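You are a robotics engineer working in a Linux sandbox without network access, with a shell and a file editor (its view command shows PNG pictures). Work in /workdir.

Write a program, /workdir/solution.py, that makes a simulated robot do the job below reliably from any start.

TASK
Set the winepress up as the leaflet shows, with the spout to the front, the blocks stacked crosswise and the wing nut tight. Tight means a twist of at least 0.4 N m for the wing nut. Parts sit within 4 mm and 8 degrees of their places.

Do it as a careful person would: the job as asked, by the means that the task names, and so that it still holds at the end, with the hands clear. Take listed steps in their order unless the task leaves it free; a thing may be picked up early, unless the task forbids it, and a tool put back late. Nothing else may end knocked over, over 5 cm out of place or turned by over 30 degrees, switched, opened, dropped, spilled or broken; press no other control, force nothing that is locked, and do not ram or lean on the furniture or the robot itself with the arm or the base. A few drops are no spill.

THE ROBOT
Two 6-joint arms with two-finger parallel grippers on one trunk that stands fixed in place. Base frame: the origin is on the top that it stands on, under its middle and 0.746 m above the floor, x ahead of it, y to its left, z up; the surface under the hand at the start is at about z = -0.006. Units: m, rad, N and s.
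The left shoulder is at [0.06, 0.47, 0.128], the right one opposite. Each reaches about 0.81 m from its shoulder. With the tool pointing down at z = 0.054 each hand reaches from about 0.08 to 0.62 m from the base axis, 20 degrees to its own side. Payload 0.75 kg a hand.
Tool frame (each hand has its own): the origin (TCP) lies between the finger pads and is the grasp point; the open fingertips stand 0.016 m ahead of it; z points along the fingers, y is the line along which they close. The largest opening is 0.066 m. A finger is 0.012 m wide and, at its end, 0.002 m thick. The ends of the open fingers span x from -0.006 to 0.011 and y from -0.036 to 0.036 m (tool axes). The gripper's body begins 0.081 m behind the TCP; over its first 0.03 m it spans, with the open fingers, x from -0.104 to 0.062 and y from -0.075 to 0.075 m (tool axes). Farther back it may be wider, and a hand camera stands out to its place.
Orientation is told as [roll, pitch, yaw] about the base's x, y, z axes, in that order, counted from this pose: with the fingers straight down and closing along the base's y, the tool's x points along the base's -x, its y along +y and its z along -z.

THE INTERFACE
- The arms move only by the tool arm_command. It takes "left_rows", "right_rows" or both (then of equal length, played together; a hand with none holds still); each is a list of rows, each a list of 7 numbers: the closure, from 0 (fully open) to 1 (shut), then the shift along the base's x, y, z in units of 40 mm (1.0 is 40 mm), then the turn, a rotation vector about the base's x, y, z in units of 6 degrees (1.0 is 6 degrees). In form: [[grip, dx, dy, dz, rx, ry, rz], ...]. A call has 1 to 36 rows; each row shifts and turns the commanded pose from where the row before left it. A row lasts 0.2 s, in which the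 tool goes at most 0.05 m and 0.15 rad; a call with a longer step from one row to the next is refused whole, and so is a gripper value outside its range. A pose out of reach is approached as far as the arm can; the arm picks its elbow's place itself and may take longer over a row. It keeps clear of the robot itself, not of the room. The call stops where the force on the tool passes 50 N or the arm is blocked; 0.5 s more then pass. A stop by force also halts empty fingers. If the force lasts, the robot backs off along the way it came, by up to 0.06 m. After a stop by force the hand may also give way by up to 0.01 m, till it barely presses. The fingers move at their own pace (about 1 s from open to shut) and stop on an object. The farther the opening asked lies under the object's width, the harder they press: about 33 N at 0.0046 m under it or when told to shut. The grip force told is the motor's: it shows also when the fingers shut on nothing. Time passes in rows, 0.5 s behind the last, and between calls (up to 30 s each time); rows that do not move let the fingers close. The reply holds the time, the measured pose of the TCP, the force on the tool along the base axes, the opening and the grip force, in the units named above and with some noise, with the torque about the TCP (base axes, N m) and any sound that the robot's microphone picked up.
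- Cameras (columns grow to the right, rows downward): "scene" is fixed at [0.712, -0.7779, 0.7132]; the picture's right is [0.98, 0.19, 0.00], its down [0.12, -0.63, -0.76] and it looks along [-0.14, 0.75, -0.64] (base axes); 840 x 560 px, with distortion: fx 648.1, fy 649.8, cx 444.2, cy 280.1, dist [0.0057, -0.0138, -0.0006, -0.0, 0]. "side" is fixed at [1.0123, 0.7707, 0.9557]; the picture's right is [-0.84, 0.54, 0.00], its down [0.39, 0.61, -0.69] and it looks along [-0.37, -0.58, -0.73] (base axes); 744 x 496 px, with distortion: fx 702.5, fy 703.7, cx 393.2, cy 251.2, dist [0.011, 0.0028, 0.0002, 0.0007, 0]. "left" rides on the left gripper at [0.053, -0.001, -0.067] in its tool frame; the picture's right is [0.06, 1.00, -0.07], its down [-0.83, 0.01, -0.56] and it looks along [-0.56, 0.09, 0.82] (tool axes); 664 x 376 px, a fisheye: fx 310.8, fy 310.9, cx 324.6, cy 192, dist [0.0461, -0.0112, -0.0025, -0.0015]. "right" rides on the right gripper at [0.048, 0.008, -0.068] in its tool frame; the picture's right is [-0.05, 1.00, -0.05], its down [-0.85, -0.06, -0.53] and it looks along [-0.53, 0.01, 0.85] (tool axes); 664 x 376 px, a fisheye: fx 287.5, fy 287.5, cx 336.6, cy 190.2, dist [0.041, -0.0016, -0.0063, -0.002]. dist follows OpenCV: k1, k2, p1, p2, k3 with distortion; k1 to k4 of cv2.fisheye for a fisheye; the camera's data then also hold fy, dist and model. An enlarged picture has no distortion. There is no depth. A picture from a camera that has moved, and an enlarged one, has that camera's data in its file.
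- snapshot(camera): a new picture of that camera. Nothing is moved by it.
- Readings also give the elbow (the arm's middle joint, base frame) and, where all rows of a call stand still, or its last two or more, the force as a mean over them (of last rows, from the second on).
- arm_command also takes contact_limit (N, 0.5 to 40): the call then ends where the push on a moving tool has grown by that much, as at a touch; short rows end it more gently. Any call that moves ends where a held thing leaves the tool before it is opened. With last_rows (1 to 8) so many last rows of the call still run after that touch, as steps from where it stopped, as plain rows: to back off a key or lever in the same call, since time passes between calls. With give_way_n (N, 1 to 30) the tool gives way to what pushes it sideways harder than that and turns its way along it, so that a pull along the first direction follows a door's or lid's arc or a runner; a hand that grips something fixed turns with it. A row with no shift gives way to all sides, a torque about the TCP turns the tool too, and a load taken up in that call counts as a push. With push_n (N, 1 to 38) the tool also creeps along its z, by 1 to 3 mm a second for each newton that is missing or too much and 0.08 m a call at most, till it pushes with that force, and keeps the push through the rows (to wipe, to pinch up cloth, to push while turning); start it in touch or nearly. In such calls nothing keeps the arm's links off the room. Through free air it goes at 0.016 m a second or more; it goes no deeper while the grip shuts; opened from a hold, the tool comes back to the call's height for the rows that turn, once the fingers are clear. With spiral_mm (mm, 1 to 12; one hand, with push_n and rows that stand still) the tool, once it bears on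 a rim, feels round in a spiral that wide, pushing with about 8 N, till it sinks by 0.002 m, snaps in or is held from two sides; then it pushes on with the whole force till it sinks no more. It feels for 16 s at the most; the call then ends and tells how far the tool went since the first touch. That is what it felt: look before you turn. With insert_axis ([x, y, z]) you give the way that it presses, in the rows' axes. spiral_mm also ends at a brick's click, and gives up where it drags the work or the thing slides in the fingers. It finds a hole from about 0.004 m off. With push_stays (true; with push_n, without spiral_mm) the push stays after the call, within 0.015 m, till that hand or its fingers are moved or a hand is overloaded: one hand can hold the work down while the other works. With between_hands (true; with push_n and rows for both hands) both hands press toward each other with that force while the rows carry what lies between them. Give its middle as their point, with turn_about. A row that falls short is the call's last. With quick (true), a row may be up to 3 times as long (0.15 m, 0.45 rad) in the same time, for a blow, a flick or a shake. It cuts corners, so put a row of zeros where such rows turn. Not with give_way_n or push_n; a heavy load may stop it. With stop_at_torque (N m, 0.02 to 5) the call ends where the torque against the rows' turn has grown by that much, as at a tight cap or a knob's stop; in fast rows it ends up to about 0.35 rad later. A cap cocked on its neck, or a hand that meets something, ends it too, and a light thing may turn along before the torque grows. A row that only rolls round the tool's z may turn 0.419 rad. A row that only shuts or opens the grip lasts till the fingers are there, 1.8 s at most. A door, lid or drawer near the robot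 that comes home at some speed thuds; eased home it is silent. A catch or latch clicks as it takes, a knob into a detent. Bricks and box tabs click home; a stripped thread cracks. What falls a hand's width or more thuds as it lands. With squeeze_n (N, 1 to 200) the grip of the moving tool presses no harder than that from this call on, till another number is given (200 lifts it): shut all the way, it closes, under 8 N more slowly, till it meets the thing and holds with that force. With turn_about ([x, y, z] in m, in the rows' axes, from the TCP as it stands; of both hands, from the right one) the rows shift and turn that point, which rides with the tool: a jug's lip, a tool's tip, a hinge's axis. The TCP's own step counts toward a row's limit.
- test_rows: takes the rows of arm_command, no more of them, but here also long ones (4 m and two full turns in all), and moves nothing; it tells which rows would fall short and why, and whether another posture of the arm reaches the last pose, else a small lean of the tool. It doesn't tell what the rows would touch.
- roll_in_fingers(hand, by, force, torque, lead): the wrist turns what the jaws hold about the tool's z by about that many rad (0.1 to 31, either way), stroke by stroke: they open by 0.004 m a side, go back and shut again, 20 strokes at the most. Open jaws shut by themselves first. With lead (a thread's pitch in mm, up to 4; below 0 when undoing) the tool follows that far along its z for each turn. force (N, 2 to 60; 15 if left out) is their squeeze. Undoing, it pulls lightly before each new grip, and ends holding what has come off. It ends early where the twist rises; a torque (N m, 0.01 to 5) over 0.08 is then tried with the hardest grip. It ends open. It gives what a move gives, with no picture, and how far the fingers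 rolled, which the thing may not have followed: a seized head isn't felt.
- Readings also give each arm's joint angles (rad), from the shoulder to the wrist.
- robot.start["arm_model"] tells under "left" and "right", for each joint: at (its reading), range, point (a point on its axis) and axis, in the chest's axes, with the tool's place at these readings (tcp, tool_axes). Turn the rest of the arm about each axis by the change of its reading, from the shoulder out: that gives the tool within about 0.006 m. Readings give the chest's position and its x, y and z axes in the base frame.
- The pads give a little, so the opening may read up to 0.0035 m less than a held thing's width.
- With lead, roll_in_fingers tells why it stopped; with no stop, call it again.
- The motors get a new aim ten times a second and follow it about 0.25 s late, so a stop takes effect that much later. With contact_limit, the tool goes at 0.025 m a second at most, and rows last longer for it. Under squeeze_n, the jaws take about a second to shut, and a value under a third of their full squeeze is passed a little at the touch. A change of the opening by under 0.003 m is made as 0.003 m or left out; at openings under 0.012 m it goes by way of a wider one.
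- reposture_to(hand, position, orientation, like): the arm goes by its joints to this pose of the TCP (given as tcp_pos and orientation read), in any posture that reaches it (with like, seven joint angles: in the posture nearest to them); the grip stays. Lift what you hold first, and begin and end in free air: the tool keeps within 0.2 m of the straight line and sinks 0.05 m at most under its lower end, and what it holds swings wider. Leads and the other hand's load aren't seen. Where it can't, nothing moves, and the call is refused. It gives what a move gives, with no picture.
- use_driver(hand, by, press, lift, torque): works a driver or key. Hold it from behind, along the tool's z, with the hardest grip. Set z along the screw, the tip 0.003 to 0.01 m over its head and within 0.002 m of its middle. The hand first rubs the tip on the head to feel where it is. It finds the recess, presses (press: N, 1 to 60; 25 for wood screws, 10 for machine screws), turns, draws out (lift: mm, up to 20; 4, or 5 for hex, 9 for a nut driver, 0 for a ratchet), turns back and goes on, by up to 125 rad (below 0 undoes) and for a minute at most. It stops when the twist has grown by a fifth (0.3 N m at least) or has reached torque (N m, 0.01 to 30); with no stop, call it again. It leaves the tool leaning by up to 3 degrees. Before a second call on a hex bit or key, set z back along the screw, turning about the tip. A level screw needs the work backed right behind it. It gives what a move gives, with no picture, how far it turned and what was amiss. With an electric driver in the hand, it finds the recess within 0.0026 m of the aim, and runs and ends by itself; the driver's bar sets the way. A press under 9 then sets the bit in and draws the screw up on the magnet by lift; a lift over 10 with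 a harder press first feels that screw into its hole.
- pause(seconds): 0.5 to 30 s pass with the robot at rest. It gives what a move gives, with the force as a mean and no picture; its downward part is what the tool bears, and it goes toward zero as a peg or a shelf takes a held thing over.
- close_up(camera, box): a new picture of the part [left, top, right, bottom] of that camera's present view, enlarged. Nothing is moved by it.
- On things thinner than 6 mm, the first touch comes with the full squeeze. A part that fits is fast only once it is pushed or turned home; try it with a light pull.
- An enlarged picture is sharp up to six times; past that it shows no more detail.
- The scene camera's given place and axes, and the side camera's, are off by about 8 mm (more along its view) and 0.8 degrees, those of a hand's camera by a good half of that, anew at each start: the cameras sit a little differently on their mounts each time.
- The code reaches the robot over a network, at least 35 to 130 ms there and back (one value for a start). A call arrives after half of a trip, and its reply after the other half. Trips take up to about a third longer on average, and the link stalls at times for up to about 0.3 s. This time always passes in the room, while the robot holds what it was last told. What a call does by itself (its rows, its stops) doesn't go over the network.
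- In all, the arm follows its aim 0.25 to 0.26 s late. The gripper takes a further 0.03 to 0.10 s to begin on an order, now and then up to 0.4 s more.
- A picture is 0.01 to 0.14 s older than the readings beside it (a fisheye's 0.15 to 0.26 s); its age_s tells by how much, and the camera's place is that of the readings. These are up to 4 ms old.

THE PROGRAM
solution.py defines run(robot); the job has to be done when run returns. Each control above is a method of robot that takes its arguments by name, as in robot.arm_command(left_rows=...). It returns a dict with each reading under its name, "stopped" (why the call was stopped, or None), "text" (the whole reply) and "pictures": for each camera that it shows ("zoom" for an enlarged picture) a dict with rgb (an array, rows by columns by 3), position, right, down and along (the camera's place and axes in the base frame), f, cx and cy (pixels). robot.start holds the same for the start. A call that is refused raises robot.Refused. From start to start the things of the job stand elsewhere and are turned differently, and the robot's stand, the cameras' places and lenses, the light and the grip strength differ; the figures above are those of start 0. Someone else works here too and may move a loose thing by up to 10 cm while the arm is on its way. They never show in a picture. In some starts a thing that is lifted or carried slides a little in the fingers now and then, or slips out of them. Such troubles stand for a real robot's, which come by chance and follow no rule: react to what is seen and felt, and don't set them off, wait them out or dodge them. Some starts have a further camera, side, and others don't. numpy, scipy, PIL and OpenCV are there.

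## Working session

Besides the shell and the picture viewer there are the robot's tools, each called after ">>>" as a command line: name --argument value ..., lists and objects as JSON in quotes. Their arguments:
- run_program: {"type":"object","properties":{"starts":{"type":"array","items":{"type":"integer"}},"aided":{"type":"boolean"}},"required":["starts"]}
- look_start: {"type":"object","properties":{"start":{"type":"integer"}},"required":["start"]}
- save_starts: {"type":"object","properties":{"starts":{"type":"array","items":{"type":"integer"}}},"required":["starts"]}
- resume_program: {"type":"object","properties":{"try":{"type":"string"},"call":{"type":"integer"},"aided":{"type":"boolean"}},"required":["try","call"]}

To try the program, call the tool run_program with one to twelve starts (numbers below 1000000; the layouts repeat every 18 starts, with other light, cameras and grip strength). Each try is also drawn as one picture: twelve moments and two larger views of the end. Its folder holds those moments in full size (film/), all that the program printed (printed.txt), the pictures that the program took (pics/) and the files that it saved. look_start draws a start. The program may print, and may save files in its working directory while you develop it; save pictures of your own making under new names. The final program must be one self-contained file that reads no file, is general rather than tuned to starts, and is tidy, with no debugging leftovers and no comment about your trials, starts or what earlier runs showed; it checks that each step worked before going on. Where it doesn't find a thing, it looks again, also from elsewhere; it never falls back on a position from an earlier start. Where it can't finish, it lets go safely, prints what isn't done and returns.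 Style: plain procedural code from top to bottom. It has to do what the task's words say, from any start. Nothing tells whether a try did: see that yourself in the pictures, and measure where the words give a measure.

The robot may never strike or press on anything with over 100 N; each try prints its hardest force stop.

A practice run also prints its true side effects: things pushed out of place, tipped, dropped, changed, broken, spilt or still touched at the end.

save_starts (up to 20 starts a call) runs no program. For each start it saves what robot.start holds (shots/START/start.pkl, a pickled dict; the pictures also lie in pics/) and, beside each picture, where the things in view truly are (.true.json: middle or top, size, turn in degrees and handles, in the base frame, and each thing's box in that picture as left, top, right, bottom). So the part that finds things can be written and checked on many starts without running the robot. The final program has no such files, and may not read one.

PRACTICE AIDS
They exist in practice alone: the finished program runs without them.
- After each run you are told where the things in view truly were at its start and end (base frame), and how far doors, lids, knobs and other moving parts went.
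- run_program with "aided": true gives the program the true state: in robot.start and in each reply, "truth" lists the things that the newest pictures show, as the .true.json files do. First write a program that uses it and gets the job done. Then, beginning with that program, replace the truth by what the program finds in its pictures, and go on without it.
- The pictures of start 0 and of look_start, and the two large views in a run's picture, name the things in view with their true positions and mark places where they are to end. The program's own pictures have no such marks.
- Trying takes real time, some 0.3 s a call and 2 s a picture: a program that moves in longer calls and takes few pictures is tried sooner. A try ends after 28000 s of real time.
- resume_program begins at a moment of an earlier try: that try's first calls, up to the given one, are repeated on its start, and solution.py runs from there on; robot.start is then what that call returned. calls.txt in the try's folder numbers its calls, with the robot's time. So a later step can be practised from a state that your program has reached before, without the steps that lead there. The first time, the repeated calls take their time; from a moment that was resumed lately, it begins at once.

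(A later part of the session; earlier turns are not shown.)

>>> resume_program --try "013_start18" --call 88 --aided true

```text
start 18: the program ran to its end; ended at 192 s after 26 calls; force stops 0; side effects: cider basket is still touched; picture: runs/014_start18/film.png
truly, at the start (base frame, m): winepress stand middle [0.538, -0.009, 0.104], turned 5.0 degrees; juice pan middle [0.444, -0.222, 0.018], turned 35.0 degrees; pulp basket middle [0.449, 0.2, 0.04], turned -92.0 degrees; half moon board middle [0.401, -0.367, 0.019], turned 171.0 degrees; half moon board middle [0.49, -0.36, 0.019], turned 34.0 degrees; press block middle [0.582, 0.139, 0.014], turned 179.0 degrees; press block middle [0.57, 0.207, 0.014], turned -11.0 degrees; press block middle [0.596, 0.249, 0.014], turned -4.0 degrees; press block middle [0.591, 0.343, 0.014], turned 160.0 degrees; pressure plate middle [0.563, 0.424, 0.012], turned 142.0 degrees; wing nut middle [0.608, -0.147, 0.021], turned -43.0 degrees; yellow t-shirt middle [0.456, 0.736, 0.026], its own corners (two of the hem, then the upper outer ends) [[0.535, 0.738, -0.005], [0.462, 0.732, -0.005], [0.41, 0.836, -0.005], [0.508, 0.657, -0.005]], the middle of its top edge [0.373, 0.761, -0.001], 21% lying open; winepress leaflet middle [0.221, 0.088, 0.126], turned 84.0 degrees; winepress work board middle [0.508, -0.005, -0.001], turned 88.0 degrees
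truly, at the end (base frame, m): winepress stand middle [0.467, -0.015, 0.105], turned 5.0 degrees; juice pan middle [0.47, -0.043, 0.05], turned 5.0 degrees; pulp basket middle [0.724, 0.514, 0.189], turned 50.0 degrees; half moon board middle [0.401, -0.367, 0.019], turned 171.0 degrees; half moon board middle [0.49, -0.36, 0.019], turned 34.0 degrees; press block middle [0.582, 0.139, 0.014], turned 179.0 degrees; press block middle [0.57, 0.207, 0.014], turned -11.0 degrees; press block middle [0.596, 0.249, 0.014], turned -4.0 degrees; press block middle [0.591, 0.343, 0.014], turned 160.0 degrees; pressure plate middle [0.563, 0.424, 0.012], turned 142.0 degrees; wing nut middle [0.608, -0.147, 0.021], turned -43.0 degrees; winepress leaflet middle [0.221, 0.088, 0.126], turned 84.0 degrees; winepress work board middle [0.508, -0.005, -0.001], turned 88.0 degrees; yellow t-shirt middle [0.456, 0.736, 0.026], its own corners (two of the hem, then the upper outer ends) [[0.535, 0.738, -0.005], [0.462, 0.732, -0.005], [0.41, 0.836, -0.005], [0.508, 0.657, -0.005]], the middle of its top edge [0.373, 0.761, -0.001], 21% lying open
8] r 0.499
up   [ 0.001 -0.101  1.847 -0.01   0.455 -0.001] tau [ 0.083 -6.55  -5.254  0.314 -1.332  0.245] aim-q*K [-0.651 -6.78  -4.534  1.095 -1.903 -0.042] r 0.533
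at   [-0.001  0.013  1.768  0.006  0.493 -0.011] tau [-0.408 -1.379 -5.414  0.345 -0.782  0.267] aim-q*K [-0.24  -1.015 -7.32  -0.11   0.519  0.638] r 0.553
down [-0.002  0.067  1.817  0.001  0.55  -0.003] tau [ 0.054 -1.078 -0.689  0.362 -0.398  0.247] aim-q*K [-0.2   -1.062  0.88   0.682 -1.071 -0.137] r 0.529
up   [-0.001 -0.005  1.741  0.012  0.47  -0.026] tau [-0.057 -6.757 -5.26   0.313 -1.257  0.253] aim-q*K [-0.037 -7.364 -5.113 -0.203 -2.236  0.629] r 0.562
at   [-0.002  0.11   1.646  0.001  0.514 -0.013] tau [ 0.019 -1.202 -5.168  0.4   -0.404  0.332] aim-q*K [ 0.603 -1.102 -7.384 -0.056  1.138  0.733] r 0.583
down [-0.002  0.161  1.696 -0.001  0.571 -0.013] tau [ 0.093 -0.94  -0.53   0.251 -0.411  0.194] aim-q*K [ 0.232 -0.71   0.616  0.453 -1.199  0.196] r 0.560
up   [-0.003  0.091  1.617  0.014  0.486 -0.024] tau [-0.51  -7.005 -5.21   0.352 -1.102  0.277] aim-q*K [ 0.445 -7.47  -4.48  -0.713 -1.607  0.624] r 0.593
at   [ 0.001  0.214  1.504 -0.011  0.558  0.004] tau [-0.001 -1.241 -5.112  0.356 -0.392  0.292] aim-q*K [ 0.037 -1.753 -4.822  0.903 -0.013  0.048] r 0.614
down [ 0.003  0.264  1.557 -0.019  0.611  0.009] tau [-0.121 -1.247 -0.689  0.29  -0.282  0.192] aim-q*K [-0.318 -0.622 -0.752  0.915 -0.607  0.011] r 0.591
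up   [ 0.001  0.196  1.475 -0.01   0.529  0.004] tau [-0.378 -7.419 -5.297  0.334 -1.282  0.283] aim-q*K [-0.524 -8.079 -4.675  0.24  -1.427  0.09 ] r 0.624
at   [ 0.002  0.314  1.359 -0.007  0.602  0.005] tau [-0.057 -1.303 -5.006  0.245 -0.393  0.183] aim-q*K [-0.824 -1.376 -6.433  0.928  0.402 -0.159] r 0.643
down [ 0.002  0.368  1.414 -0.003  0.657  0.002] tau [-0.265 -1.629 -1.289  0.34  -0.796  0.226] aim-q*K [-0.441 -1.155 -1.134 -0.028 -1.009  0.238] r 0.620
up   [ 0.001  0.298  1.326 -0.008  0.576 -0.003] tau [ 0.058 -7.957 -5.26   0.226 -1.081  0.193] aim-q*K [-0.241 -8.723 -3.364  0.097 -1.946  0.582] r 0.653
at   [ 0.     0.425  1.193 -0.005  0.66   0.01 ] tau [ 0.009 -1.361 -4.941  0.386 -0.401  0.283] aim-q*K [-0.165 -1.197 -8.624  0.728  0.737 -0.171] r 0.673
down [-0.001  0.475  1.254 -0.001  0.713  0.006] tau [-0.34  -1.439 -1.312  0.28  -0.323  0.203] aim-q*K [ 0.13  -0.722 -2.895  0.057 -0.707  0.362] r 0.649
FAILED Trouble('the left arm stopped: stopped in row 8 (left hand): the arm was blocked; the commanded pose is now the measured one')
```

```bash
cd /workdir && cat runs/014_start18/printed.txt | head -12 | cut -c1-200; cat > tmp/d2.py <<'E'
exec(open('dev/off.py').read())
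def rows(run):
    f=open(f'/workdir/runs/{run}/rows.pkl','rb'); L=[]
    while True:
        try: L.append(pickle.load(f))
        except EOFError: return L
L=rows('014_start18')
for c,kw,r,h in L[-3:]:
    print(c,np.array(kw['left_rows']),{k:v for k,v in r.items() if 'right' not in k and 'chest' not in k})
E
python3 tmp/d2.py
```

```text
at   [-0.013 -0.275  2.058  0.044  0.511 -0.055] tau [ 0.006 -5.57  -0.693  0.378 -1.272  0.262] aim-q*K [ 2.841 -5.412  3.499 -3.565 -5.139  2.012] r 0.461
down [-0.011 -0.231  2.116  0.033  0.561 -0.051] tau [ 0.151 -1.039 -0.808  0.374 -0.702  0.251] aim-q*K [-0.076  0.222 -1.892  1.237 -0.204  0.025] r 0.436
up   [-0.011 -0.296  2.032  0.041  0.483 -0.055] tau [-0.099 -5.705 -4.891  0.38  -1.304  0.287] aim-q*K [-0.766 -5.843 -5.267  0.608 -1.601  0.05 ] r 0.471
at   [-0.002 -0.177  1.974  0.003  0.48  -0.018] tau [ 0.455 -1.004 -5.218  0.252 -0.861  0.21 ] aim-q*K [ 0.642 -1.287 -4.387 -0.253 -1.648  0.935] r 0.493
down [-0.002 -0.127  2.027  0.001  0.525 -0.012] tau [ 0.089 -0.792 -0.533  0.262 -0.363  0.192] aim-q*K [ 0.194 -0.645 -0.549  0.393  0.351 -0.02 ] r 0.471
up   [-0.003 -0.196  1.947  0.015  0.452 -0.03 ] tau [-0.388 -5.934 -5.274  0.351 -1.107  0.28 ] aim-q*K [ 0.32  -6.551 -5.309 -0.575 -1.596  0.537] r 0.503
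at   [-0.002 -0.082  1.876 -0.001  0.481 -0.003] tau [ 0.046 -0.889 -5.15   0.357 -0.392  0.293] aim-q*K [ 0.675 -1.101 -6.153  0.058  0.145  0.357] r 0.523
down [-0.001 -0.035  1.933 -0.007  0.53   0.003] tau [ 0.063 -1.077 -0.688  0.37  -0.612  0.263] aim-q*K [ 0.002 -0.174 -1.611  0.833 -0.194 -0.048] r 0.499
up   [ 0.001 -0.101  1.847 -0.01   0.455 -0.001] tau [ 0.083 -6.55  -5.254  0.314 -1.332  0.245] aim-q*K [-0.651 -6.78  -4.534  1.095 -1.903 -0.042] r 0.533
at   [-0.001  0.013  1.768  0.006  0.493 -0.011] tau [-0.408 -1.379 -5.414  0.345 -0.782  0.267] aim-q*K [-0.24  -1.015 -7.32  -0.11   0.519  0.638] r 0.553
down [-0.002  0.067  1.817  0.001  0.55  -0.003] tau [ 0.054 -1.078 -0.689  0.362 -0.398  0.247] aim-q*K [-0.2   -1.062  0.88   0.682 -1.071 -0.137] r 0.529
up   [-0.001 -0.005  1.741  0.012  0.47  -0.026] tau [-0.057 -6.757 -5.26   0.313 -1.257  0.253] aim-q*K [-0.037 -7.364 -5.113 -0.203 -2.236  0.629] r 0.562
112 [[ 1.    0.21  0.01 -0.89  0.01  0.61  0.  ]
 [ 1.    0.21  0.   -0.19  0.04  0.22 -0.01]
 [ 1.    0.2   0.   -0.2   0.04  0.22 -0.01]
 [ 1.    0.19  0.   -0.21  0.04  0.22 -0.01]
 [ 1.    0.    0.    0.    0.    0.    0.  ]
 [ 1.    0.    0.    0.    0.    0.    0.  ]] {'stopped': None, 'time': 187.9, 'left_tcp_pos': [0.6894, 0.4695, 0.233], 'left_orientation': [0.004, -0.864, -0.009], 'left_ft_force': [-24.3, 0.3, -13.9], 'left_mean force': [-24.39, 0.02, -14.0], 'left_torque': [-0.39, -0.24, -0.02], 'left_finger_gap': 0.0041, 'left_grasp_force': 30.9, 'left_joint angles': [0.0, 0.424, 0.0, 1.192, 0.003, 0.661, -0.009], 'left_elbow': [0.238, 0.47, 0.3769], "left joints allow a turn about the tool's z of": [2.967, -2.967]}
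113 [[ 1.   -0.05 -0.   -0.26 -0.01  0.21  0.  ]
 [ 1.   -0.08 -0.   -0.51  0.    0.48 -0.  ]
 [ 1.   -0.1  -0.   -0.51 -0.    0.48  0.  ]
 [ 1.   -0.11 -0.   -0.5  -0.    0.48  0.  ]
 [ 1.    0.    0.    0.    0.    0.    0.  ]
 [ 1.    0.    0.    0.    0.    0.    0.  ]] {'stopped': None, 'time': 189.7, 'left_tcp_pos': [0.675, 0.4692, 0.1677], 'left_orientation': [0.003, -0.7, -0.007], 'left_ft_force': [-11.8, 0.5, -6.7], 'left_mean force': [-1.88, 0.64, -3.04], 'left_torque': [-0.28, -0.22, 0.03], 'left_finger_gap': 0.0041, 'left_grasp_force': 30.7, 'left_joint angles': [0.0, 0.475, 0.0, 1.253, 0.002, 0.714, -0.009], 'left_elbow': [0.2501, 0.4701, 0.368], "left joints allow a turn about the tool's z of": [2.967, -2.967]}
114 [[ 1.   -0.01 -0.    0.8  -0.01 -0.57  0.01]
 [ 1.    0.1   0.    0.51 -0.   -0.49 -0.  ]
 [ 1.    0.08 -0.01  0.52 -0.02 -0.49 -0.  ]
 [ 1.    0.06  0.    0.52  0.   -0.49 -0.  ]
 [ 1.    0.04  0.    0.53  0.   -0.49 -0.  ]
 [ 1.    0.02  0.    0.53  0.   -0.49 -0.  ]
 [ 1.    0.    0.    0.    0.    0.    0.  ]
 [ 1.    0.    0.    0.    0.    0.    0.  ]] {'stopped': 'stopped in row 8 (left hand): the arm was blocked; the commanded pose is now the measured one', 'time': 191.9, 'left_tcp_pos': [0.703, 0.4684, 0.2203], 'left_orientation': [-0.028, -0.871, 0.024], 'left_ft_force': [1.2, 0.1, -1.8], 'left_mean force': [33.44, -0.67, -17.21], 'left_torque': [-0.17, -0.22, -0.04], 'left_finger_gap': 0.0041, 'left_grasp_force': 30.5, 'left_joint angles': [0.0, 0.476, 0.0, 1.154, 0.017, 0.641, 0.002], 'left_elbow': [0.251, 0.4699, 0.3669], "left joints allow a turn about the tool's z of": [2.967, -2.967], 'stops so far': 1, 'stopped in row 8 (left hand)': 'the arm was blocked; the commanded pose is now the measured one'}
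```

```bash
cd /workdir && cat >> dev/off.py <<'E'
def rows(run):
    f=open(f'/workdir/runs/{run}/rows.pkl','rb'); L=[]
    while True:
        try: L.append(pickle.load(f))
        except EOFError: return L
E
cat > tmp/d3.py <<'E'
exec(open('dev/off.py').read())
def tb(h,q,w):
    pose, lifting = links(h,q)[2], -jacobian(h,q).T @ w
    reach = norm((apply(pose, -HAND_LENGTH * Z) - SHOULDER[h])[:2])
    middle = np.array([0, 0.34 - 2.4 * reach, -0.2, 0, 0, 0]) + lifting
    width = np.array([0.4, 0.45 + 4.9 * reach, 1.7, 0.1, 0.35, 0.05]) + 0.2 * np.abs(lifting)
    return middle,width,lifting
for run in ['013_start8','013_start13','013_start18','013_start3']:
    L=drives(run); A=[]; prev={}
    for d in L:
        h=d['h']; p=prev.get(h); prev[h]=d
        if p is None: continue
        m,w,l=tb(h,d['q'],d['w']); s=d['senses']
        moved=norm(difference(*links(h,np.array([d['q'],p['q']]))[2])[:3])
        tr=np.broadcast_to(d['trim'],(2,6)); tr=np.where(s>0,tr[1],tr[0])
        A.append((kind(d['held'] or '-'),moved,s,d['tau']-(m+s*w),(d['path'][-1]-d['q'])*STIFFNESS+tr,tr,np.abs(d['q']-p['q'])))
    for k in ('-','pan','basket','moon','block'):
      for sg in (-1,1):
        B=[a for a in A if a[0]==k and a[1]<.03]
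        if len(B)<4: continue
        S=np.array([(a[2]==sg) for a in B]); f=lambda i:np.where(S,np.array([a[i] for a in B]),np.nan)
        print(run[4:],k,sg,len(B),'tau-bound',np.nanmedian(f(3),0),'short',np.nanmedian(f(4),0),'sd',np.nanstd(f(4),0),'trim sd',np.sqrt(np.nanmean(f(5)**2,0))[1:3])
E
python3 tmp/d3.py 2>/dev/null| sed -E 's/ +/ /g'
python3 - <<'E'
exec(open('/workdir/dev/off.py').read())
for n in range(18):
    st,T,s=start_of(n)
    print(n,'s %.3f'%s,*[f"{k}:{norm((T[k][0][:3,3]-SHOULDER['left'])[:2]):.2f}/{norm((T[k][0][:3,3]-SHOULDER['right'])[:2]):.2f}" for k in ('stand','basket','pan','plate','nut')])
E
```

```text
start8 - -1 34 tau-bound [ 0.15 -0.26 0.06 -0.03 0.01 0.07] short [-0.09 -0.56 -0.45 -0. 0.24 -0.01] sd [0.35 0.11 1.89 0.44 0.52 0.32] trim sd [0.45 0.47]
start8 - 1 34 tau-bound [-0.09 -0.07 0.02 -0. -0.01 -0.06] short [ 0.04 0.18 0.18 -0.23 -0.03 0.14] sd [0.45 0.47 1.81 0.71 0.58 0.25] trim sd [0.47 0.34]
start8 pan -1 6 tau-bound [0.16 0.49 0.47 0.04 0.03 0.08] short [0.54 0.18 0.99 0.01 0.56 0.12] sd [0. 0.93 4.65 0. 0.63 0.18] trim sd [0.34 0.85]
start8 pan 1 6 tau-bound [-0.11 0.06 -0.22 -0.02 -0.04 -0.02] short [ 0.57 0.34 1.45 0.06 -0.62 0.11] sd [0.21 0.34 2.32 0.28 0.91 0.16] trim sd [0.49 0.22]
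start8 basket -1 7 tau-bound [ 0.22 -0.33 0.12 0. 0.08 0.08] short [-0.39 -1.3 0.94 0.16 0.38 -0.19] sd [0.07 0.51 0.68 0.27 0.8 0.21] trim sd [1.05 0.49]
start8 basket 1 7 tau-bound [-0.07 1.59 -0.5 -0.11 -0.05 -0.13] short [ 0.33 1.1 -0.15 0.08 -0.4 -0.04] sd [0.04 0. 1.57 0.6 0.06 0. ] trim sd [0.71 0.72]
start8 moon -1 23 tau-bound [ 0.19 0.13 0.02 -0.01 0.01 0.09] short [-0.33 0.02 0.69 0.03 -0.06 -0.07] sd [0.2 0.43 1.96 0.38 0.77 0.21] trim sd [0.45 0.34]
start8 moon 1 23 tau-bound [-0.15 -0.05 0.1 0.01 -0.02 -0.11] short [ 0.35 -0.21 -0.21 0.16 -0.73 -0.08] sd [0.21 0.48 1.8 0.43 0.41 0.19] trim sd [0.44 0.34]
start8 block -1 29 tau-bound [ 0.11 -0.34 0.04 0.01 -0. 0.03] short [-0.1 -0.5 0.15 0.28 -0.03 -0.13] sd [0.5 0.31 1.32 0.52 0.76 0.12] trim sd [0.48 0.34]
start8 block 1 29 tau-bound [-0.08 0.05 0.01 -0.05 -0.03 -0.08] short [-0.04 -0.09 0.25 -0.13 -0.2 -0.07] sd [0.36 0.46 1.96 0.3 0.41 0.31] trim sd [0.44 0.32]
start13 - -1 39 tau-bound [ 0.15 -0.13 0.01 -0. -0.06 0.1 ] short [-0.36 -0.34 0.07 -0.14 0.05 -0.02] sd [0.31 0.39 1.85 0.4 0.59 0.37] trim sd [0.52 0.56]
start13 - 1 39 tau-bound [-0.12 0.02 0.04 -0.01 0.04 -0.06] short [ 0.17 0.25 -0.03 0.06 0.02 0.16] sd [0.36 0.58 2.74 0.57 0.48 0.22] trim sd [0.5 0.67]
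start13 pan -1 9 tau-bound [ 0.29 0.74 0.77 -0.02 -0.03 0.05] short [-0.35 0.63 -0.47 -0.22 0.42 -0.21] sd [0.28 0.17 0.42 0.38 1.13 0.03] trim sd [0.04 0.46]
start13 pan 1 9 tau-bound [-0.04 0.44 0.12 -0.07 -0.08 -0.16] short [ 0.63 0.42 -1.02 0.33 0.28 -0.09] sd [0.54 0.4 3.99 0.4 0.36 0.27] trim sd [0.63 0.2 ]
start13 basket -1 11 tau-bound [-0.05 -0.88 -0.07 0.01 0.05 0.06] short [-0.51 -0.68 -0.52 0.3 -0.05 -0.1 ] sd [0.36 0.35 1.51 0.53 1.39 0.27] trim sd [0.55 0.36]
start13 basket 1 11 tau-bound [-0.19 -0.55 -0.38 -0.02 -0.07 -0.12] short [ 0.27 -1.26 0.69 -0.14 -0.37 -0.1 ] sd [0.47 0.9 3.63 0.43 0.51 0.21] trim sd [0.83 0.57]
start13 moon -1 16 tau-bound [ 0.14 -0.13 0.42 0.04 -0.09 0.11] short [-0.17 0.15 -0.25 -0.12 -0.29 0.12] sd [0.28 0.37 0.89 0.13 1.19 0.27] trim sd [0.43 0.38]
start13 moon 1 16 tau-bound [ 0.03 0.08 0.18 0.01 0.06 -0.04] short [0.32 0.11 0.53 0.13 0.14 0.06] sd [0.57 0.62 2.77 0.58 0.37 0.16] trim sd [0.42 0.54]
start13 block -1 30 tau-bound [ 0.09 -0.23 -0.33 0.02 -0.06 0.11] short [-0.2 -0.45 0.47 -0.04 0.26 0.02] sd [0.47 0.32 1.54 0.56 0.7 0.33] trim sd [0.28 0.26]
start13 block 1 30 tau-bound [-0.09 0.08 0.13 0.01 0.03 -0.11] short [ 0.07 0.18 0.26 -0.17 -0.21 0. ] sd [0.53 0.39 1.92 0.55 0.75 0.32] trim sd [0.27 0.21]
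start18 - -1 10 tau-bound [ 0.35 nan 0.39 0. -0.04 0.03] short [-0.14 nan -2.78 0.01 0.78 -0.03] sd [0.27 nan 1.62 0.5 0.38 0.2 ] trim sd [nan 0.9]
start18 - 1 10 tau-bound [-0.15 -0.03 0.07 -0.02 0.04 -0.1 ] short [-0.45 0.04 0.18 0.01 0.03 -0.16] sd [0. 0.53 1.57 0.45 0. 0.24] trim sd [0.7 0.66]
start18 pan -1 7 tau-bound [ 0.27 -0. 0.99 0.02 -0.04 0.12] short [ 0.08 0.49 0.6 0.24 -0.45 -0.09] sd [0.47 0.15 1.54 0.3 0.74 0.43] trim sd [0.61 0.59]
start18 pan 1 7 tau-bound [-0.21 0.23 -0.05 0.01 -0.06 -0.07] short [-0.04 0.19 -0.24 -0.03 0.48 -0.13] sd [0.16 0.36 1.84 0.58 0.07 0.25] trim sd [0.47 0.26]
start18 basket -1 7 tau-bound [ nan -1.05 -0.89 0.14 0.03 0.08] short [ nan -1.49 0.79 -0.14 -0.09 0.03] sd [ nan 1.44 0.78 0.24 0.37 0.1 ] trim sd [0.8 0.66]
start18 basket 1 7 tau-bound [-0.12 -0.37 -0.35 0.02 -0.07 -0.03] short [ 0.11 -0.84 0.11 0.24 -0.2 0.17] sd [0.07 0. 0.04 0.36 0.26 0.23] trim sd [1.27 0.67]
0 s 0.928 stand:0.69/0.65 basket:0.47/0.77 pan:0.78/0.46 plate:0.51/1.03 nut:0.83/0.64
1 s 0.942 stand:0.62/0.63 basket:0.46/0.77 pan:0.76/0.52 plate:0.34/0.88 nut:0.80/0.64
2 s 0.951 stand:0.56/0.69 basket:0.42/0.82 pan:0.75/0.49 plate:0.41/1.06 nut:0.78/0.66
3 s 0.998 stand:0.65/0.58 basket:0.47/0.75 pan:0.82/0.38 plate:0.33/0.91 nut:0.85/0.56
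4 s 0.974 stand:0.67/0.66 basket:0.44/0.79 pan:0.77/0.49 plate:0.49/1.03 nut:0.87/0.62
5 s 0.970 stand:0.61/0.62 basket:0.39/0.77 pan:0.78/0.47 plate:0.33/0.90 nut:0.82/0.65
6 s 0.993 stand:0.60/0.65 basket:0.42/0.83 pan:0.73/0.49 plate:0.41/0.98 nut:0.75/0.66
7 s 0.970 stand:0.69/0.63 basket:0.40/0.81 pan:0.80/0.44 plate:0.37/0.94 nut:0.90/0.58
8 s 0.979 stand:0.65/0.60 basket:0.41/0.75 pan:0.79/0.50 plate:0.33/0.90 nut:0.79/0.66
9 s 0.970 stand:0.66/0.58 basket:0.46/0.72 pan:0.82/0.47 plate:0.30/0.83 nut:0.79/0.65
10 s 0.984 stand:0.57/0.72 basket:0.35/0.88 pan:0.73/0.54 plate:0.52/1.11 nut:0.79/0.69
11 s 0.984 stand:0.59/0.62 basket:0.41/0.81 pan:0.72/0.44 plate:0.34/0.96 nut:0.74/0.65
12 s 0.956 stand:0.68/0.66 basket:0.49/0.75 pan:0.89/0.36 plate:0.40/0.92 nut:0.83/0.67
13 s 0.965 stand:0.65/0.71 basket:0.48/0.82 pan:0.76/0.50 plate:0.43/0.97 nut:0.86/0.64
14 s 0.951 stand:0.66/0.68 basket:0.40/0.79 pan:0.75/0.51 plate:0.34/0.99 nut:0.82/0.60
15 s 0.974 stand:0.60/0.68 basket:0.41/0.80 pan:0.74/0.54 plate:0.25/0.94 nut:0.78/0.74
16 s 0.956 stand:0.70/0.55 basket:0.50/0.69 pan:0.90/0.41 plate:0.39/0.79 nut:0.94/0.54
17 s 0.993 stand:0.67/0.69 basket:0.44/0.84 pan:0.81/0.46 plate:0.40/0.99 nut:0.85/0.63
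```

View /workdir/runs/013_start8/film.png

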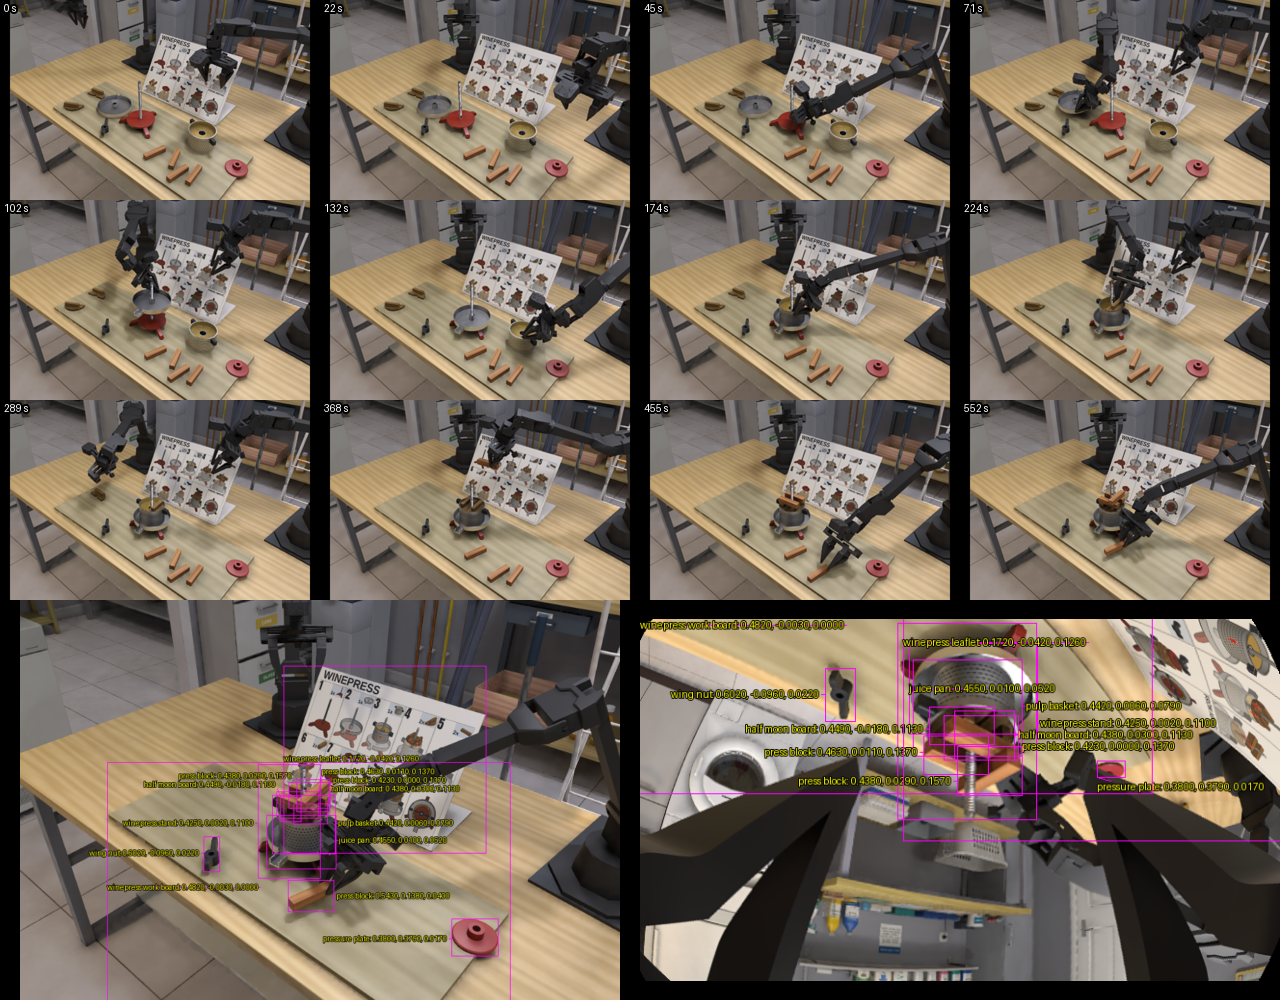

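```bash
cd /workdir && ./lg 013_start8 220 400 'SITS|PICK|False|SOUND|STEP|put_|Trouble'; ./lg 013_start13 220 500 'SITS|PICK|False|SOUND|STEP|put_|Trouble'
```

```text
c222 PICK b 2 left at [513.4 206.9 5.7] grip [-21.6 -0.0 11.3] tilt 27 wall 597
c230 put_on
c253 SITS True b 2 [-0.6 -0.5 0.2 -0.1 -0.1 -0.4] | b 2 true [-1.2 22.1 122.2] y180 t0 err [0.9 0.2 0.5] y-0 t0
c253 PICK b 4 left at [516.8 300.7 5.4] grip [21.6 -0.0 11.3] tilt 52 wall 683
c263 put_on
c285 SITS True b 4 [-1.3 -0.3 0.1 -0.2 -0.1 -0.2] | b 4 true [-0.5 -20.3 122.2] y-1 t0 err [0.5 0.1 0.4] y1 t0
c285 STEP upper
c285 PICK b 3 left at [552.2 260.1 5.5] grip [-21.6 0.0 11.3] tilt 52 wall 760
c295 put_on
c315 SITS False b 3 [-1.7 -1.4 1.9 -8.8 -1.2 -2.8] | b 3 true [23.3 0.5 142.2] y-94 t0 err [-1.1 1.3 1.8] y1 t9
c318 PICK b 3 right at [436.6 25.5 149.4] grip [-31.4 -0.0 11.3] tilt 52 wall 853
c327 put_on
c347 SITS True b 3 [0.0 1.8 0.0 -0.7 -0.1 0.6] | b 3 true [23.1 -0.4 142.2] y-90 t0 err [0.4 -0.0 0.0 ] y1 t1
c350 PICK b 1 left at [545.1 137.5 5.7] grip [-31.4 -0.0 11.3] tilt 30 wall 936
c360 put_on
 put_on(hand, inverse(place("stand")) @ pose)
 File "solution.py", line 1218, in put_on
 raise Trouble(f"no free way for the {hand} arm")
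<run_path>.Trouble: no free way for the left arm
c222 PICK b 3 left at [611.2 292.9 11.1] grip [21.3 -0.0 11.1] tilt 52 wall 575
c233 put_on
c259 SITS True b 3 [0.8 0.0 0.0 -0.0 -0.2 0.1] | b 3 true [0.3 20.7 119.8] y-179 t0 err [0.5 0.9 0.9] y-1 t0
c259 PICK b 2 left at [596.9 217.2 11.3] grip [-21.3 0.0 11.1] tilt 37 wall 662
c269 put_on
c297 SITS True b 2 [1.2 0.4 0.3 0.1 -0.1 0.3] | b 2 true [1.4 -20.4 119.8] y1 t0 err [-0.4 -0.1 1.2] y-1 t0
c297 STEP upper
c297 PICK b 4 left at [611.9 354.6 11.1] grip [-21.3 0.0 11.1] tilt 37 wall 757
c308 put_on
c327 SITS False b 4 [-0.4 0.1 0.4 -1.7 -4.6 1.9] | b 4 true [-22.9 -0.5 139.8] y-88 t0 err [0.4 0.5 0.7] y-0 t5
c330 PICK b 4 right at [467.8 59.2 152.4] grip [21.3 0.0 11.1] tilt 52 wall 843
c338 put_on
c357 SITS True b 4 [0.3 0.5 0.0 -0.1 -0.2 -0.0 ] | b 4 true [-21.0 0.1 139.8] y-90 t0 err [-0.2 0.4 0.3] y-0 t0
c360 PICK b 1 left at [624.1 187.5 11.5] grip [-31.0 -0.0 11.1] tilt 29 wall 912
c371 put_on
 put_on(hand, inverse(place("stand")) @ pose)
 File "solution.py", line 1227, in put_on
 raise Trouble(f"out of the {hand} arm's reach")
<run_path>.Trouble: out of the left arm's reach
```

```bash
cd /workdir && cat > tmp/d4.py <<'E'
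exec(open('dev/off.py').read())
for run,c0 in (('013_start8',347),('013_start13',357)):
    restore(run,c0); sl=places('upper'); top=state['stack'][-1]
    sl=[s for s in sl if norm(difference(place(top),on_stand(s[0]))[:3])>.02]
    for rg in (0,3):
        c,h,g,to,goal=plan('block 1',sl[0],rg)
        print(run,rg,c,h,apply(g,PAD)*1e3,'pick q',joints_for(h,place('block 1')@g),'goal q',joints_for(h,to@g),'dir',(to@g)[:3,2],None if goal is None else goal[:3,3], 'stand',place('stand')[:3,3],heading(place('stand'))/DEG)
    restore(run,'end'); print(state['belief']['block 1'][:3,3],read_joints('left'))
E
python3 tmp/d4.py; ./lg 013_start13 360 400 | head -30
```

```text
013_start8 0 2.708411489869237 left [-21.59  -0.    11.29] pick q [-0.74  0.55  1.62  0.72  0.48 -1.11] goal q [-1.11  0.53  1.14  0.65  1.19 -1.57] dir [ 0.62  0.01 -0.79] [0.02 0.   0.14] stand [0.44 0.01 0.01] 103.89039121478771
013_start8 3 2.708411489869237 left [-21.59  -0.    11.29] pick q [-0.74  0.55  1.62  0.72  0.48 -1.11] goal q [-1.11  0.53  1.14  0.65  1.19 -1.57] dir [ 0.62  0.01 -0.79] [0.02 0.   0.14] stand [0.44 0.01 0.01] 103.89039121478771
[0.03 0.   0.03] [-0.74  0.5   1.56  0.45  0.65  2.28]
013_start13 0 13.558823361518915 left [-30.95  -0.    11.12] pick q [-0.58  0.75  1.16  0.35  0.87 -1.22] goal q [-0.56  0.72  0.72 -0.49  1.42  1.45] dir [-0.01 -0.48 -0.88] [0.02 0.   0.14] stand [0.49 0.05 0.01] -19.632125716094663
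013_start13 3 13.558823361518915 left [-30.95  -0.    11.12] pick q [-0.58  0.75  1.16  0.35  0.87 -1.22] goal q [-0.56  0.72  0.72 -0.49  1.42  1.45] dir [-0.01 -0.48 -0.88] [0.02 0.   0.14] stand [0.49 0.05 0.01] -19.632125716094663
[-0.02  0.    0.03] [-0.57  0.66  0.79 -0.48  1.38  1.47]
c360 look right stand:62 pan:54 basket:59 m1:33 m2:32 b2:65 b3:58 b4:63 plate:65 nut:71 | b 4 true [-21.0 0.1 139.8] y-90 t0 err [-0.2 0.4 0.3] y-0 t0
c360 PICK b 1 left at [624.1 187.5 11.5] grip [-31.0 -0.0 11.1] tilt 29 wall 912
c361 travel left [-2.0 -1.2 -6.5 1.1 0.5 0.1]
c362 look left pan:80 b1:85 plate:70 | b 1 true [80.3 172.2 -0.2] y45 t0 err [1.8 0.8 -0.1] y-0 t0
c364 glide left [-1.2 0.9 0.8 -0.0 -0.1 -0.1]
c365 glide left [-0.9 0.2 1.6 0.0 -0.2 0.2]
c366 glide left [1.3 -0.9 1.3 -0.3 -0.2 0.2]
c367 glide left [1.3 0.4 2.5 0.0 -0.0 0.0 ]
c368 glide left [-0.7 1.2 1.3 0.2 -0.0 -0.3]
c369 shut left 0.0181
c370 glide left [0.9 -0.5 6.5 0.0 -0.4 0.0 ]
c371 look left b1:54 | b 1 true [81.2 172.5 33.8] y44 t11 err [1.3 1.1 -1.1] y0 t2
c371 put_on
c373 travel left [0.8 -0.6 4.1 0.6 2.8 -0.4]
c374 look left b1:51 pan:64 basket:70 m1:27 m2:49 b2:57 b3:67 b4:48 nut:67 | b 1 true [-27.3 11.7 179.8] y-90 t7 err [0.6 0.2 1.0 ] y-0 t16
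c375 look right stand:71 pan:80 basket:71 m1:47 m2:44 b2:73 b3:77 b4:64 plate:76 b1:49 | b 1 true [-27.3 11.7 179.8] y-90 t7 err [0.5 0.2 0.9] y-0 t16
c376 look scene stand:71 pan:83 basket:73 m1:51 m2:40 b2:79 b3:75 b4:75 plate:81 b1:64 | b 1 true [-27.3 11.7 179.8] y-90 t7 err [0.4 0.1 1.0 ] y-0 t16
c376 line_up
c377 glide left [-7.5 -3.0 11.6 -0.6 0.1 -1.4]
c377 FAILED Traceback (most recent call last):
 File "solution.py", line 1495, in run
 try: _run(Spy(robot))
 ~~~~^^^^^^^^^^^^
 File "solution.py", line 1398, in run
 fill(step)
 ~~~~^^^^^^
 File "solution.py", line 1466, in g
 r=f(*a,**k)
 File "solution.py", line 1258, in fill
 put_on(hand, inverse(place("stand")) @ pose)
```

```bash
cd /workdir && cat > tmp/d5.py <<'E'
exec(open('dev/off.py').read())
restore('013_start8',350); sl=places('upper')
for rg in (0,3):
    c,h,g,to,goal=plan('block 1',sl[1],rg)
    print(rg,c,h,apply(g,PAD)*1e3,'pick q',joints_for(h,place('block 1')@g),'goal q',joints_for(h,to@g),'dir',(to@g)[:3,2],None if goal is None else goal[:3,3])
def placing(name,slot):
    level,gc=grips(name); tree=obstacles(name); out={}
    for hi,h in enumerate(HANDS):
      best=(np.inf,)
      for lean in (0,-10,10,-20,20):
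        pose=place('stand')@slot[0]@rolled(lean*DEG); tools=pose@level; c=strains(tools,.025)[hi]+gc/2+(lean*DEG/.2)**2
        ok=np.flatnonzero(c<6)
        if len(ok):
            cr=grip_crowding(name,pose,h,tools[ok],.025,tree); i=(c[ok]+cr).argmin(); best=min(best,(round(float(c[ok][i]+cr[i]),1),round(float(cr[i]),1),lean))
      out[h[0]]=best
    return ' '.join(f'{k}{v}' for k,v in out.items()).replace(', ',' ')
st,T,s=start_of(8); state['belief']['size'][0]=.95
for k in ('board','leaflet'): assume(k,T[k][0],[.001]*6)
for pos in ((.44,.03),(.48,.05)):
  for yaw in range(0,180,20):
    for k in PARTS: state['belief'].pop(k,None)
    assume('stand',frame((*pos,.006))@about(Z,yaw*DEG),[.001]*6); o=[]
    for step,names in (('pan',['pan']),('basket',['basket']),('moon',MOONS),('lower',BLOCKS[:2]),('upper',BLOCKS[2:])):
        sl=places(step)
        if step in('upper',):
            for a in (0,1):
                first=placing(names[0],sl[a]); state['belief'][names[0]]=on_stand(sl[a][0]); o.append(first+' > '+placing(names[1],sl[1-a])); state['belief'].pop(names[0])
        for n,x in zip(names,sl): state['belief'][n]=on_stand(x[0])
    print(pos,yaw,' || '.join(o),flush=True)
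E
python3 tmp/d5.py
```

```text
0 7.35738434048872 left [-31.41  -0.    11.29] pick q [-0.74  0.54  1.58  0.49  0.58  2.25] goal q [-1.1   0.58  1.05  0.51  1.08  1.56] dir [ 0.56 -0.17 -0.81] [-0.02  0.    0.14]
3 7.35738434048872 left [-31.41  -0.    11.29] pick q [-0.74  0.54  1.58  0.49  0.58  2.25] goal q [-1.1   0.58  1.05  0.51  1.08  1.56] dir [ 0.56 -0.17 -0.81] [-0.02  0.    0.14]
(0.44, 0.03) 0 l(0.3 0.1 0) r(0.5 0.1 0) > l(0.4 0.1 0) r(0.4 0.1 0) || l(0.4 0.1 0) r(0.4 0.1 0) > l(0.3 0.1 0) r(0.5 0.1 0)
(0.44, 0.03) 20 l(0.3 0.0 0) r(5.7 1.9 -20) > l(0.3 0.1 0) r(1.6 0.6 -10) || l(0.3 0.1 0) r(1.6 0.6 -10) > l(0.3 0.0 0) r(6.5 2.7 -20)
(0.44, 0.03) 40 l(0.2 0.0 0) r(inf,) > l(0.3 0.1 0) r(inf,) || l(0.3 0.1 0) r(inf,) > l(0.2 0.0 0) r(inf,)
(0.44, 0.03) 60 l(0.2 0.0 0) r(inf,) > l(0.3 0.1 0) r(inf,) || l(0.3 0.1 0) r(inf,) > l(0.2 0.0 0) r(inf,)
(0.44, 0.03) 80 l(0.3 0.0 0) r(inf,) > l(0.4 0.1 0) r(2.2 0.5 -10) || l(0.4 0.1 0) r(2.2 0.5 -10) > l(0.3 0.0 0) r(inf,)
(0.44, 0.03) 100 l(0.3 0.1 0) r(1.1 0.2 0) > l(1.6 0.5 10) r(0.4 0.1 0) || l(1.6 0.5 10) r(0.4 0.1 0) > l(0.3 0.1 0) r(1.1 0.2 0)
(0.44, 0.03) 120 l(3.8 0.5 20) r(0.3 0.1 0) > l(inf,) r(0.4 0.1 0) || l(inf,) r(0.4 0.1 0) > l(3.8 0.5 20) r(0.3 0.1 0)
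(0.44, 0.03) 140 l(4.1 0.6 20) r(0.3 0.2 0) > l(inf,) r(0.4 0.2 0) || l(inf,) r(0.4 0.2 0) > l(4.1 0.6 20) r(0.3 0.2 0)
(0.44, 0.03) 160 l(0.3 0.1 0) r(0.3 0.1 0) > l(1.8 0.6 10) r(0.4 0.1 0) || l(1.8 0.6 10) r(0.4 0.1 0) > l(0.3 0.1 0) r(0.3 0.1 0)
(0.48, 0.05) 0 l(0.3 0.1 0) r(3.0 0.6 -10) > l(0.4 0.1 0) r(0.8 0.1 0) || l(0.4 0.1 0) r(0.8 0.1 0) > l(0.3 0.1 0) r(3.0 0.6 -10)
(0.48, 0.05) 20 l(0.3 0.1 0) r(inf,) > l(0.3 0.1 0) r(5.1 0.6 -20) || l(0.3 0.1 0) r(5.1 0.6 -20) > l(0.3 0.1 0) r(inf,)
(0.48, 0.05) 40 l(0.2 0.0 0) r(inf,) > l(0.3 0.1 0) r(inf,) || l(0.3 0.1 0) r(inf,) > l(0.2 0.0 0) r(inf,)
(0.48, 0.05) 60 l(0.2 0.0 0) r(inf,) > l(0.4 0.2 0) r(inf,) || l(0.4 0.2 0) r(inf,) > l(0.2 0.0 0) r(inf,)
(0.48, 0.05) 80 l(0.3 0.1 0) r(inf,) > l(0.4 0.1 0) r(6.6 1.5 -20) || l(0.4 0.1 0) r(6.6 1.5 -20) > l(0.3 0.1 0) r(inf,)
(0.48, 0.05) 100 l(0.3 0.1 0) r(4.3 1.3 -10) > l(1.6 0.5 10) r(1.0 0.1 0) || l(1.6 0.5 10) r(1.0 0.1 0) > l(0.3 0.1 0) r(4.3 1.3 -10)
(0.48, 0.05) 120 l(3.7 0.5 20) r(0.5 0.1 0) > l(inf,) r(0.4 0.1 0) || l(inf,) r(0.4 0.1 0) > l(3.7 0.5 20) r(0.5 0.1 0)
(0.48, 0.05) 140 l(5.5 0.7 20) r(0.4 0.1 0) > l(inf,) r(0.5 0.2 0) || l(inf,) r(0.5 0.2 0) > l(5.5 0.7 20) r(0.4 0.1 0)
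(0.48, 0.05) 160 l(1.4 0.4 10) r(0.3 0.1 0) > l(5.8 2.1 20) r(0.4 0.1 0) || l(5.1 1.4 20) r(0.4 0.1 0) > l(1.4 0.4 10) r(0.3 0.1 0)
```

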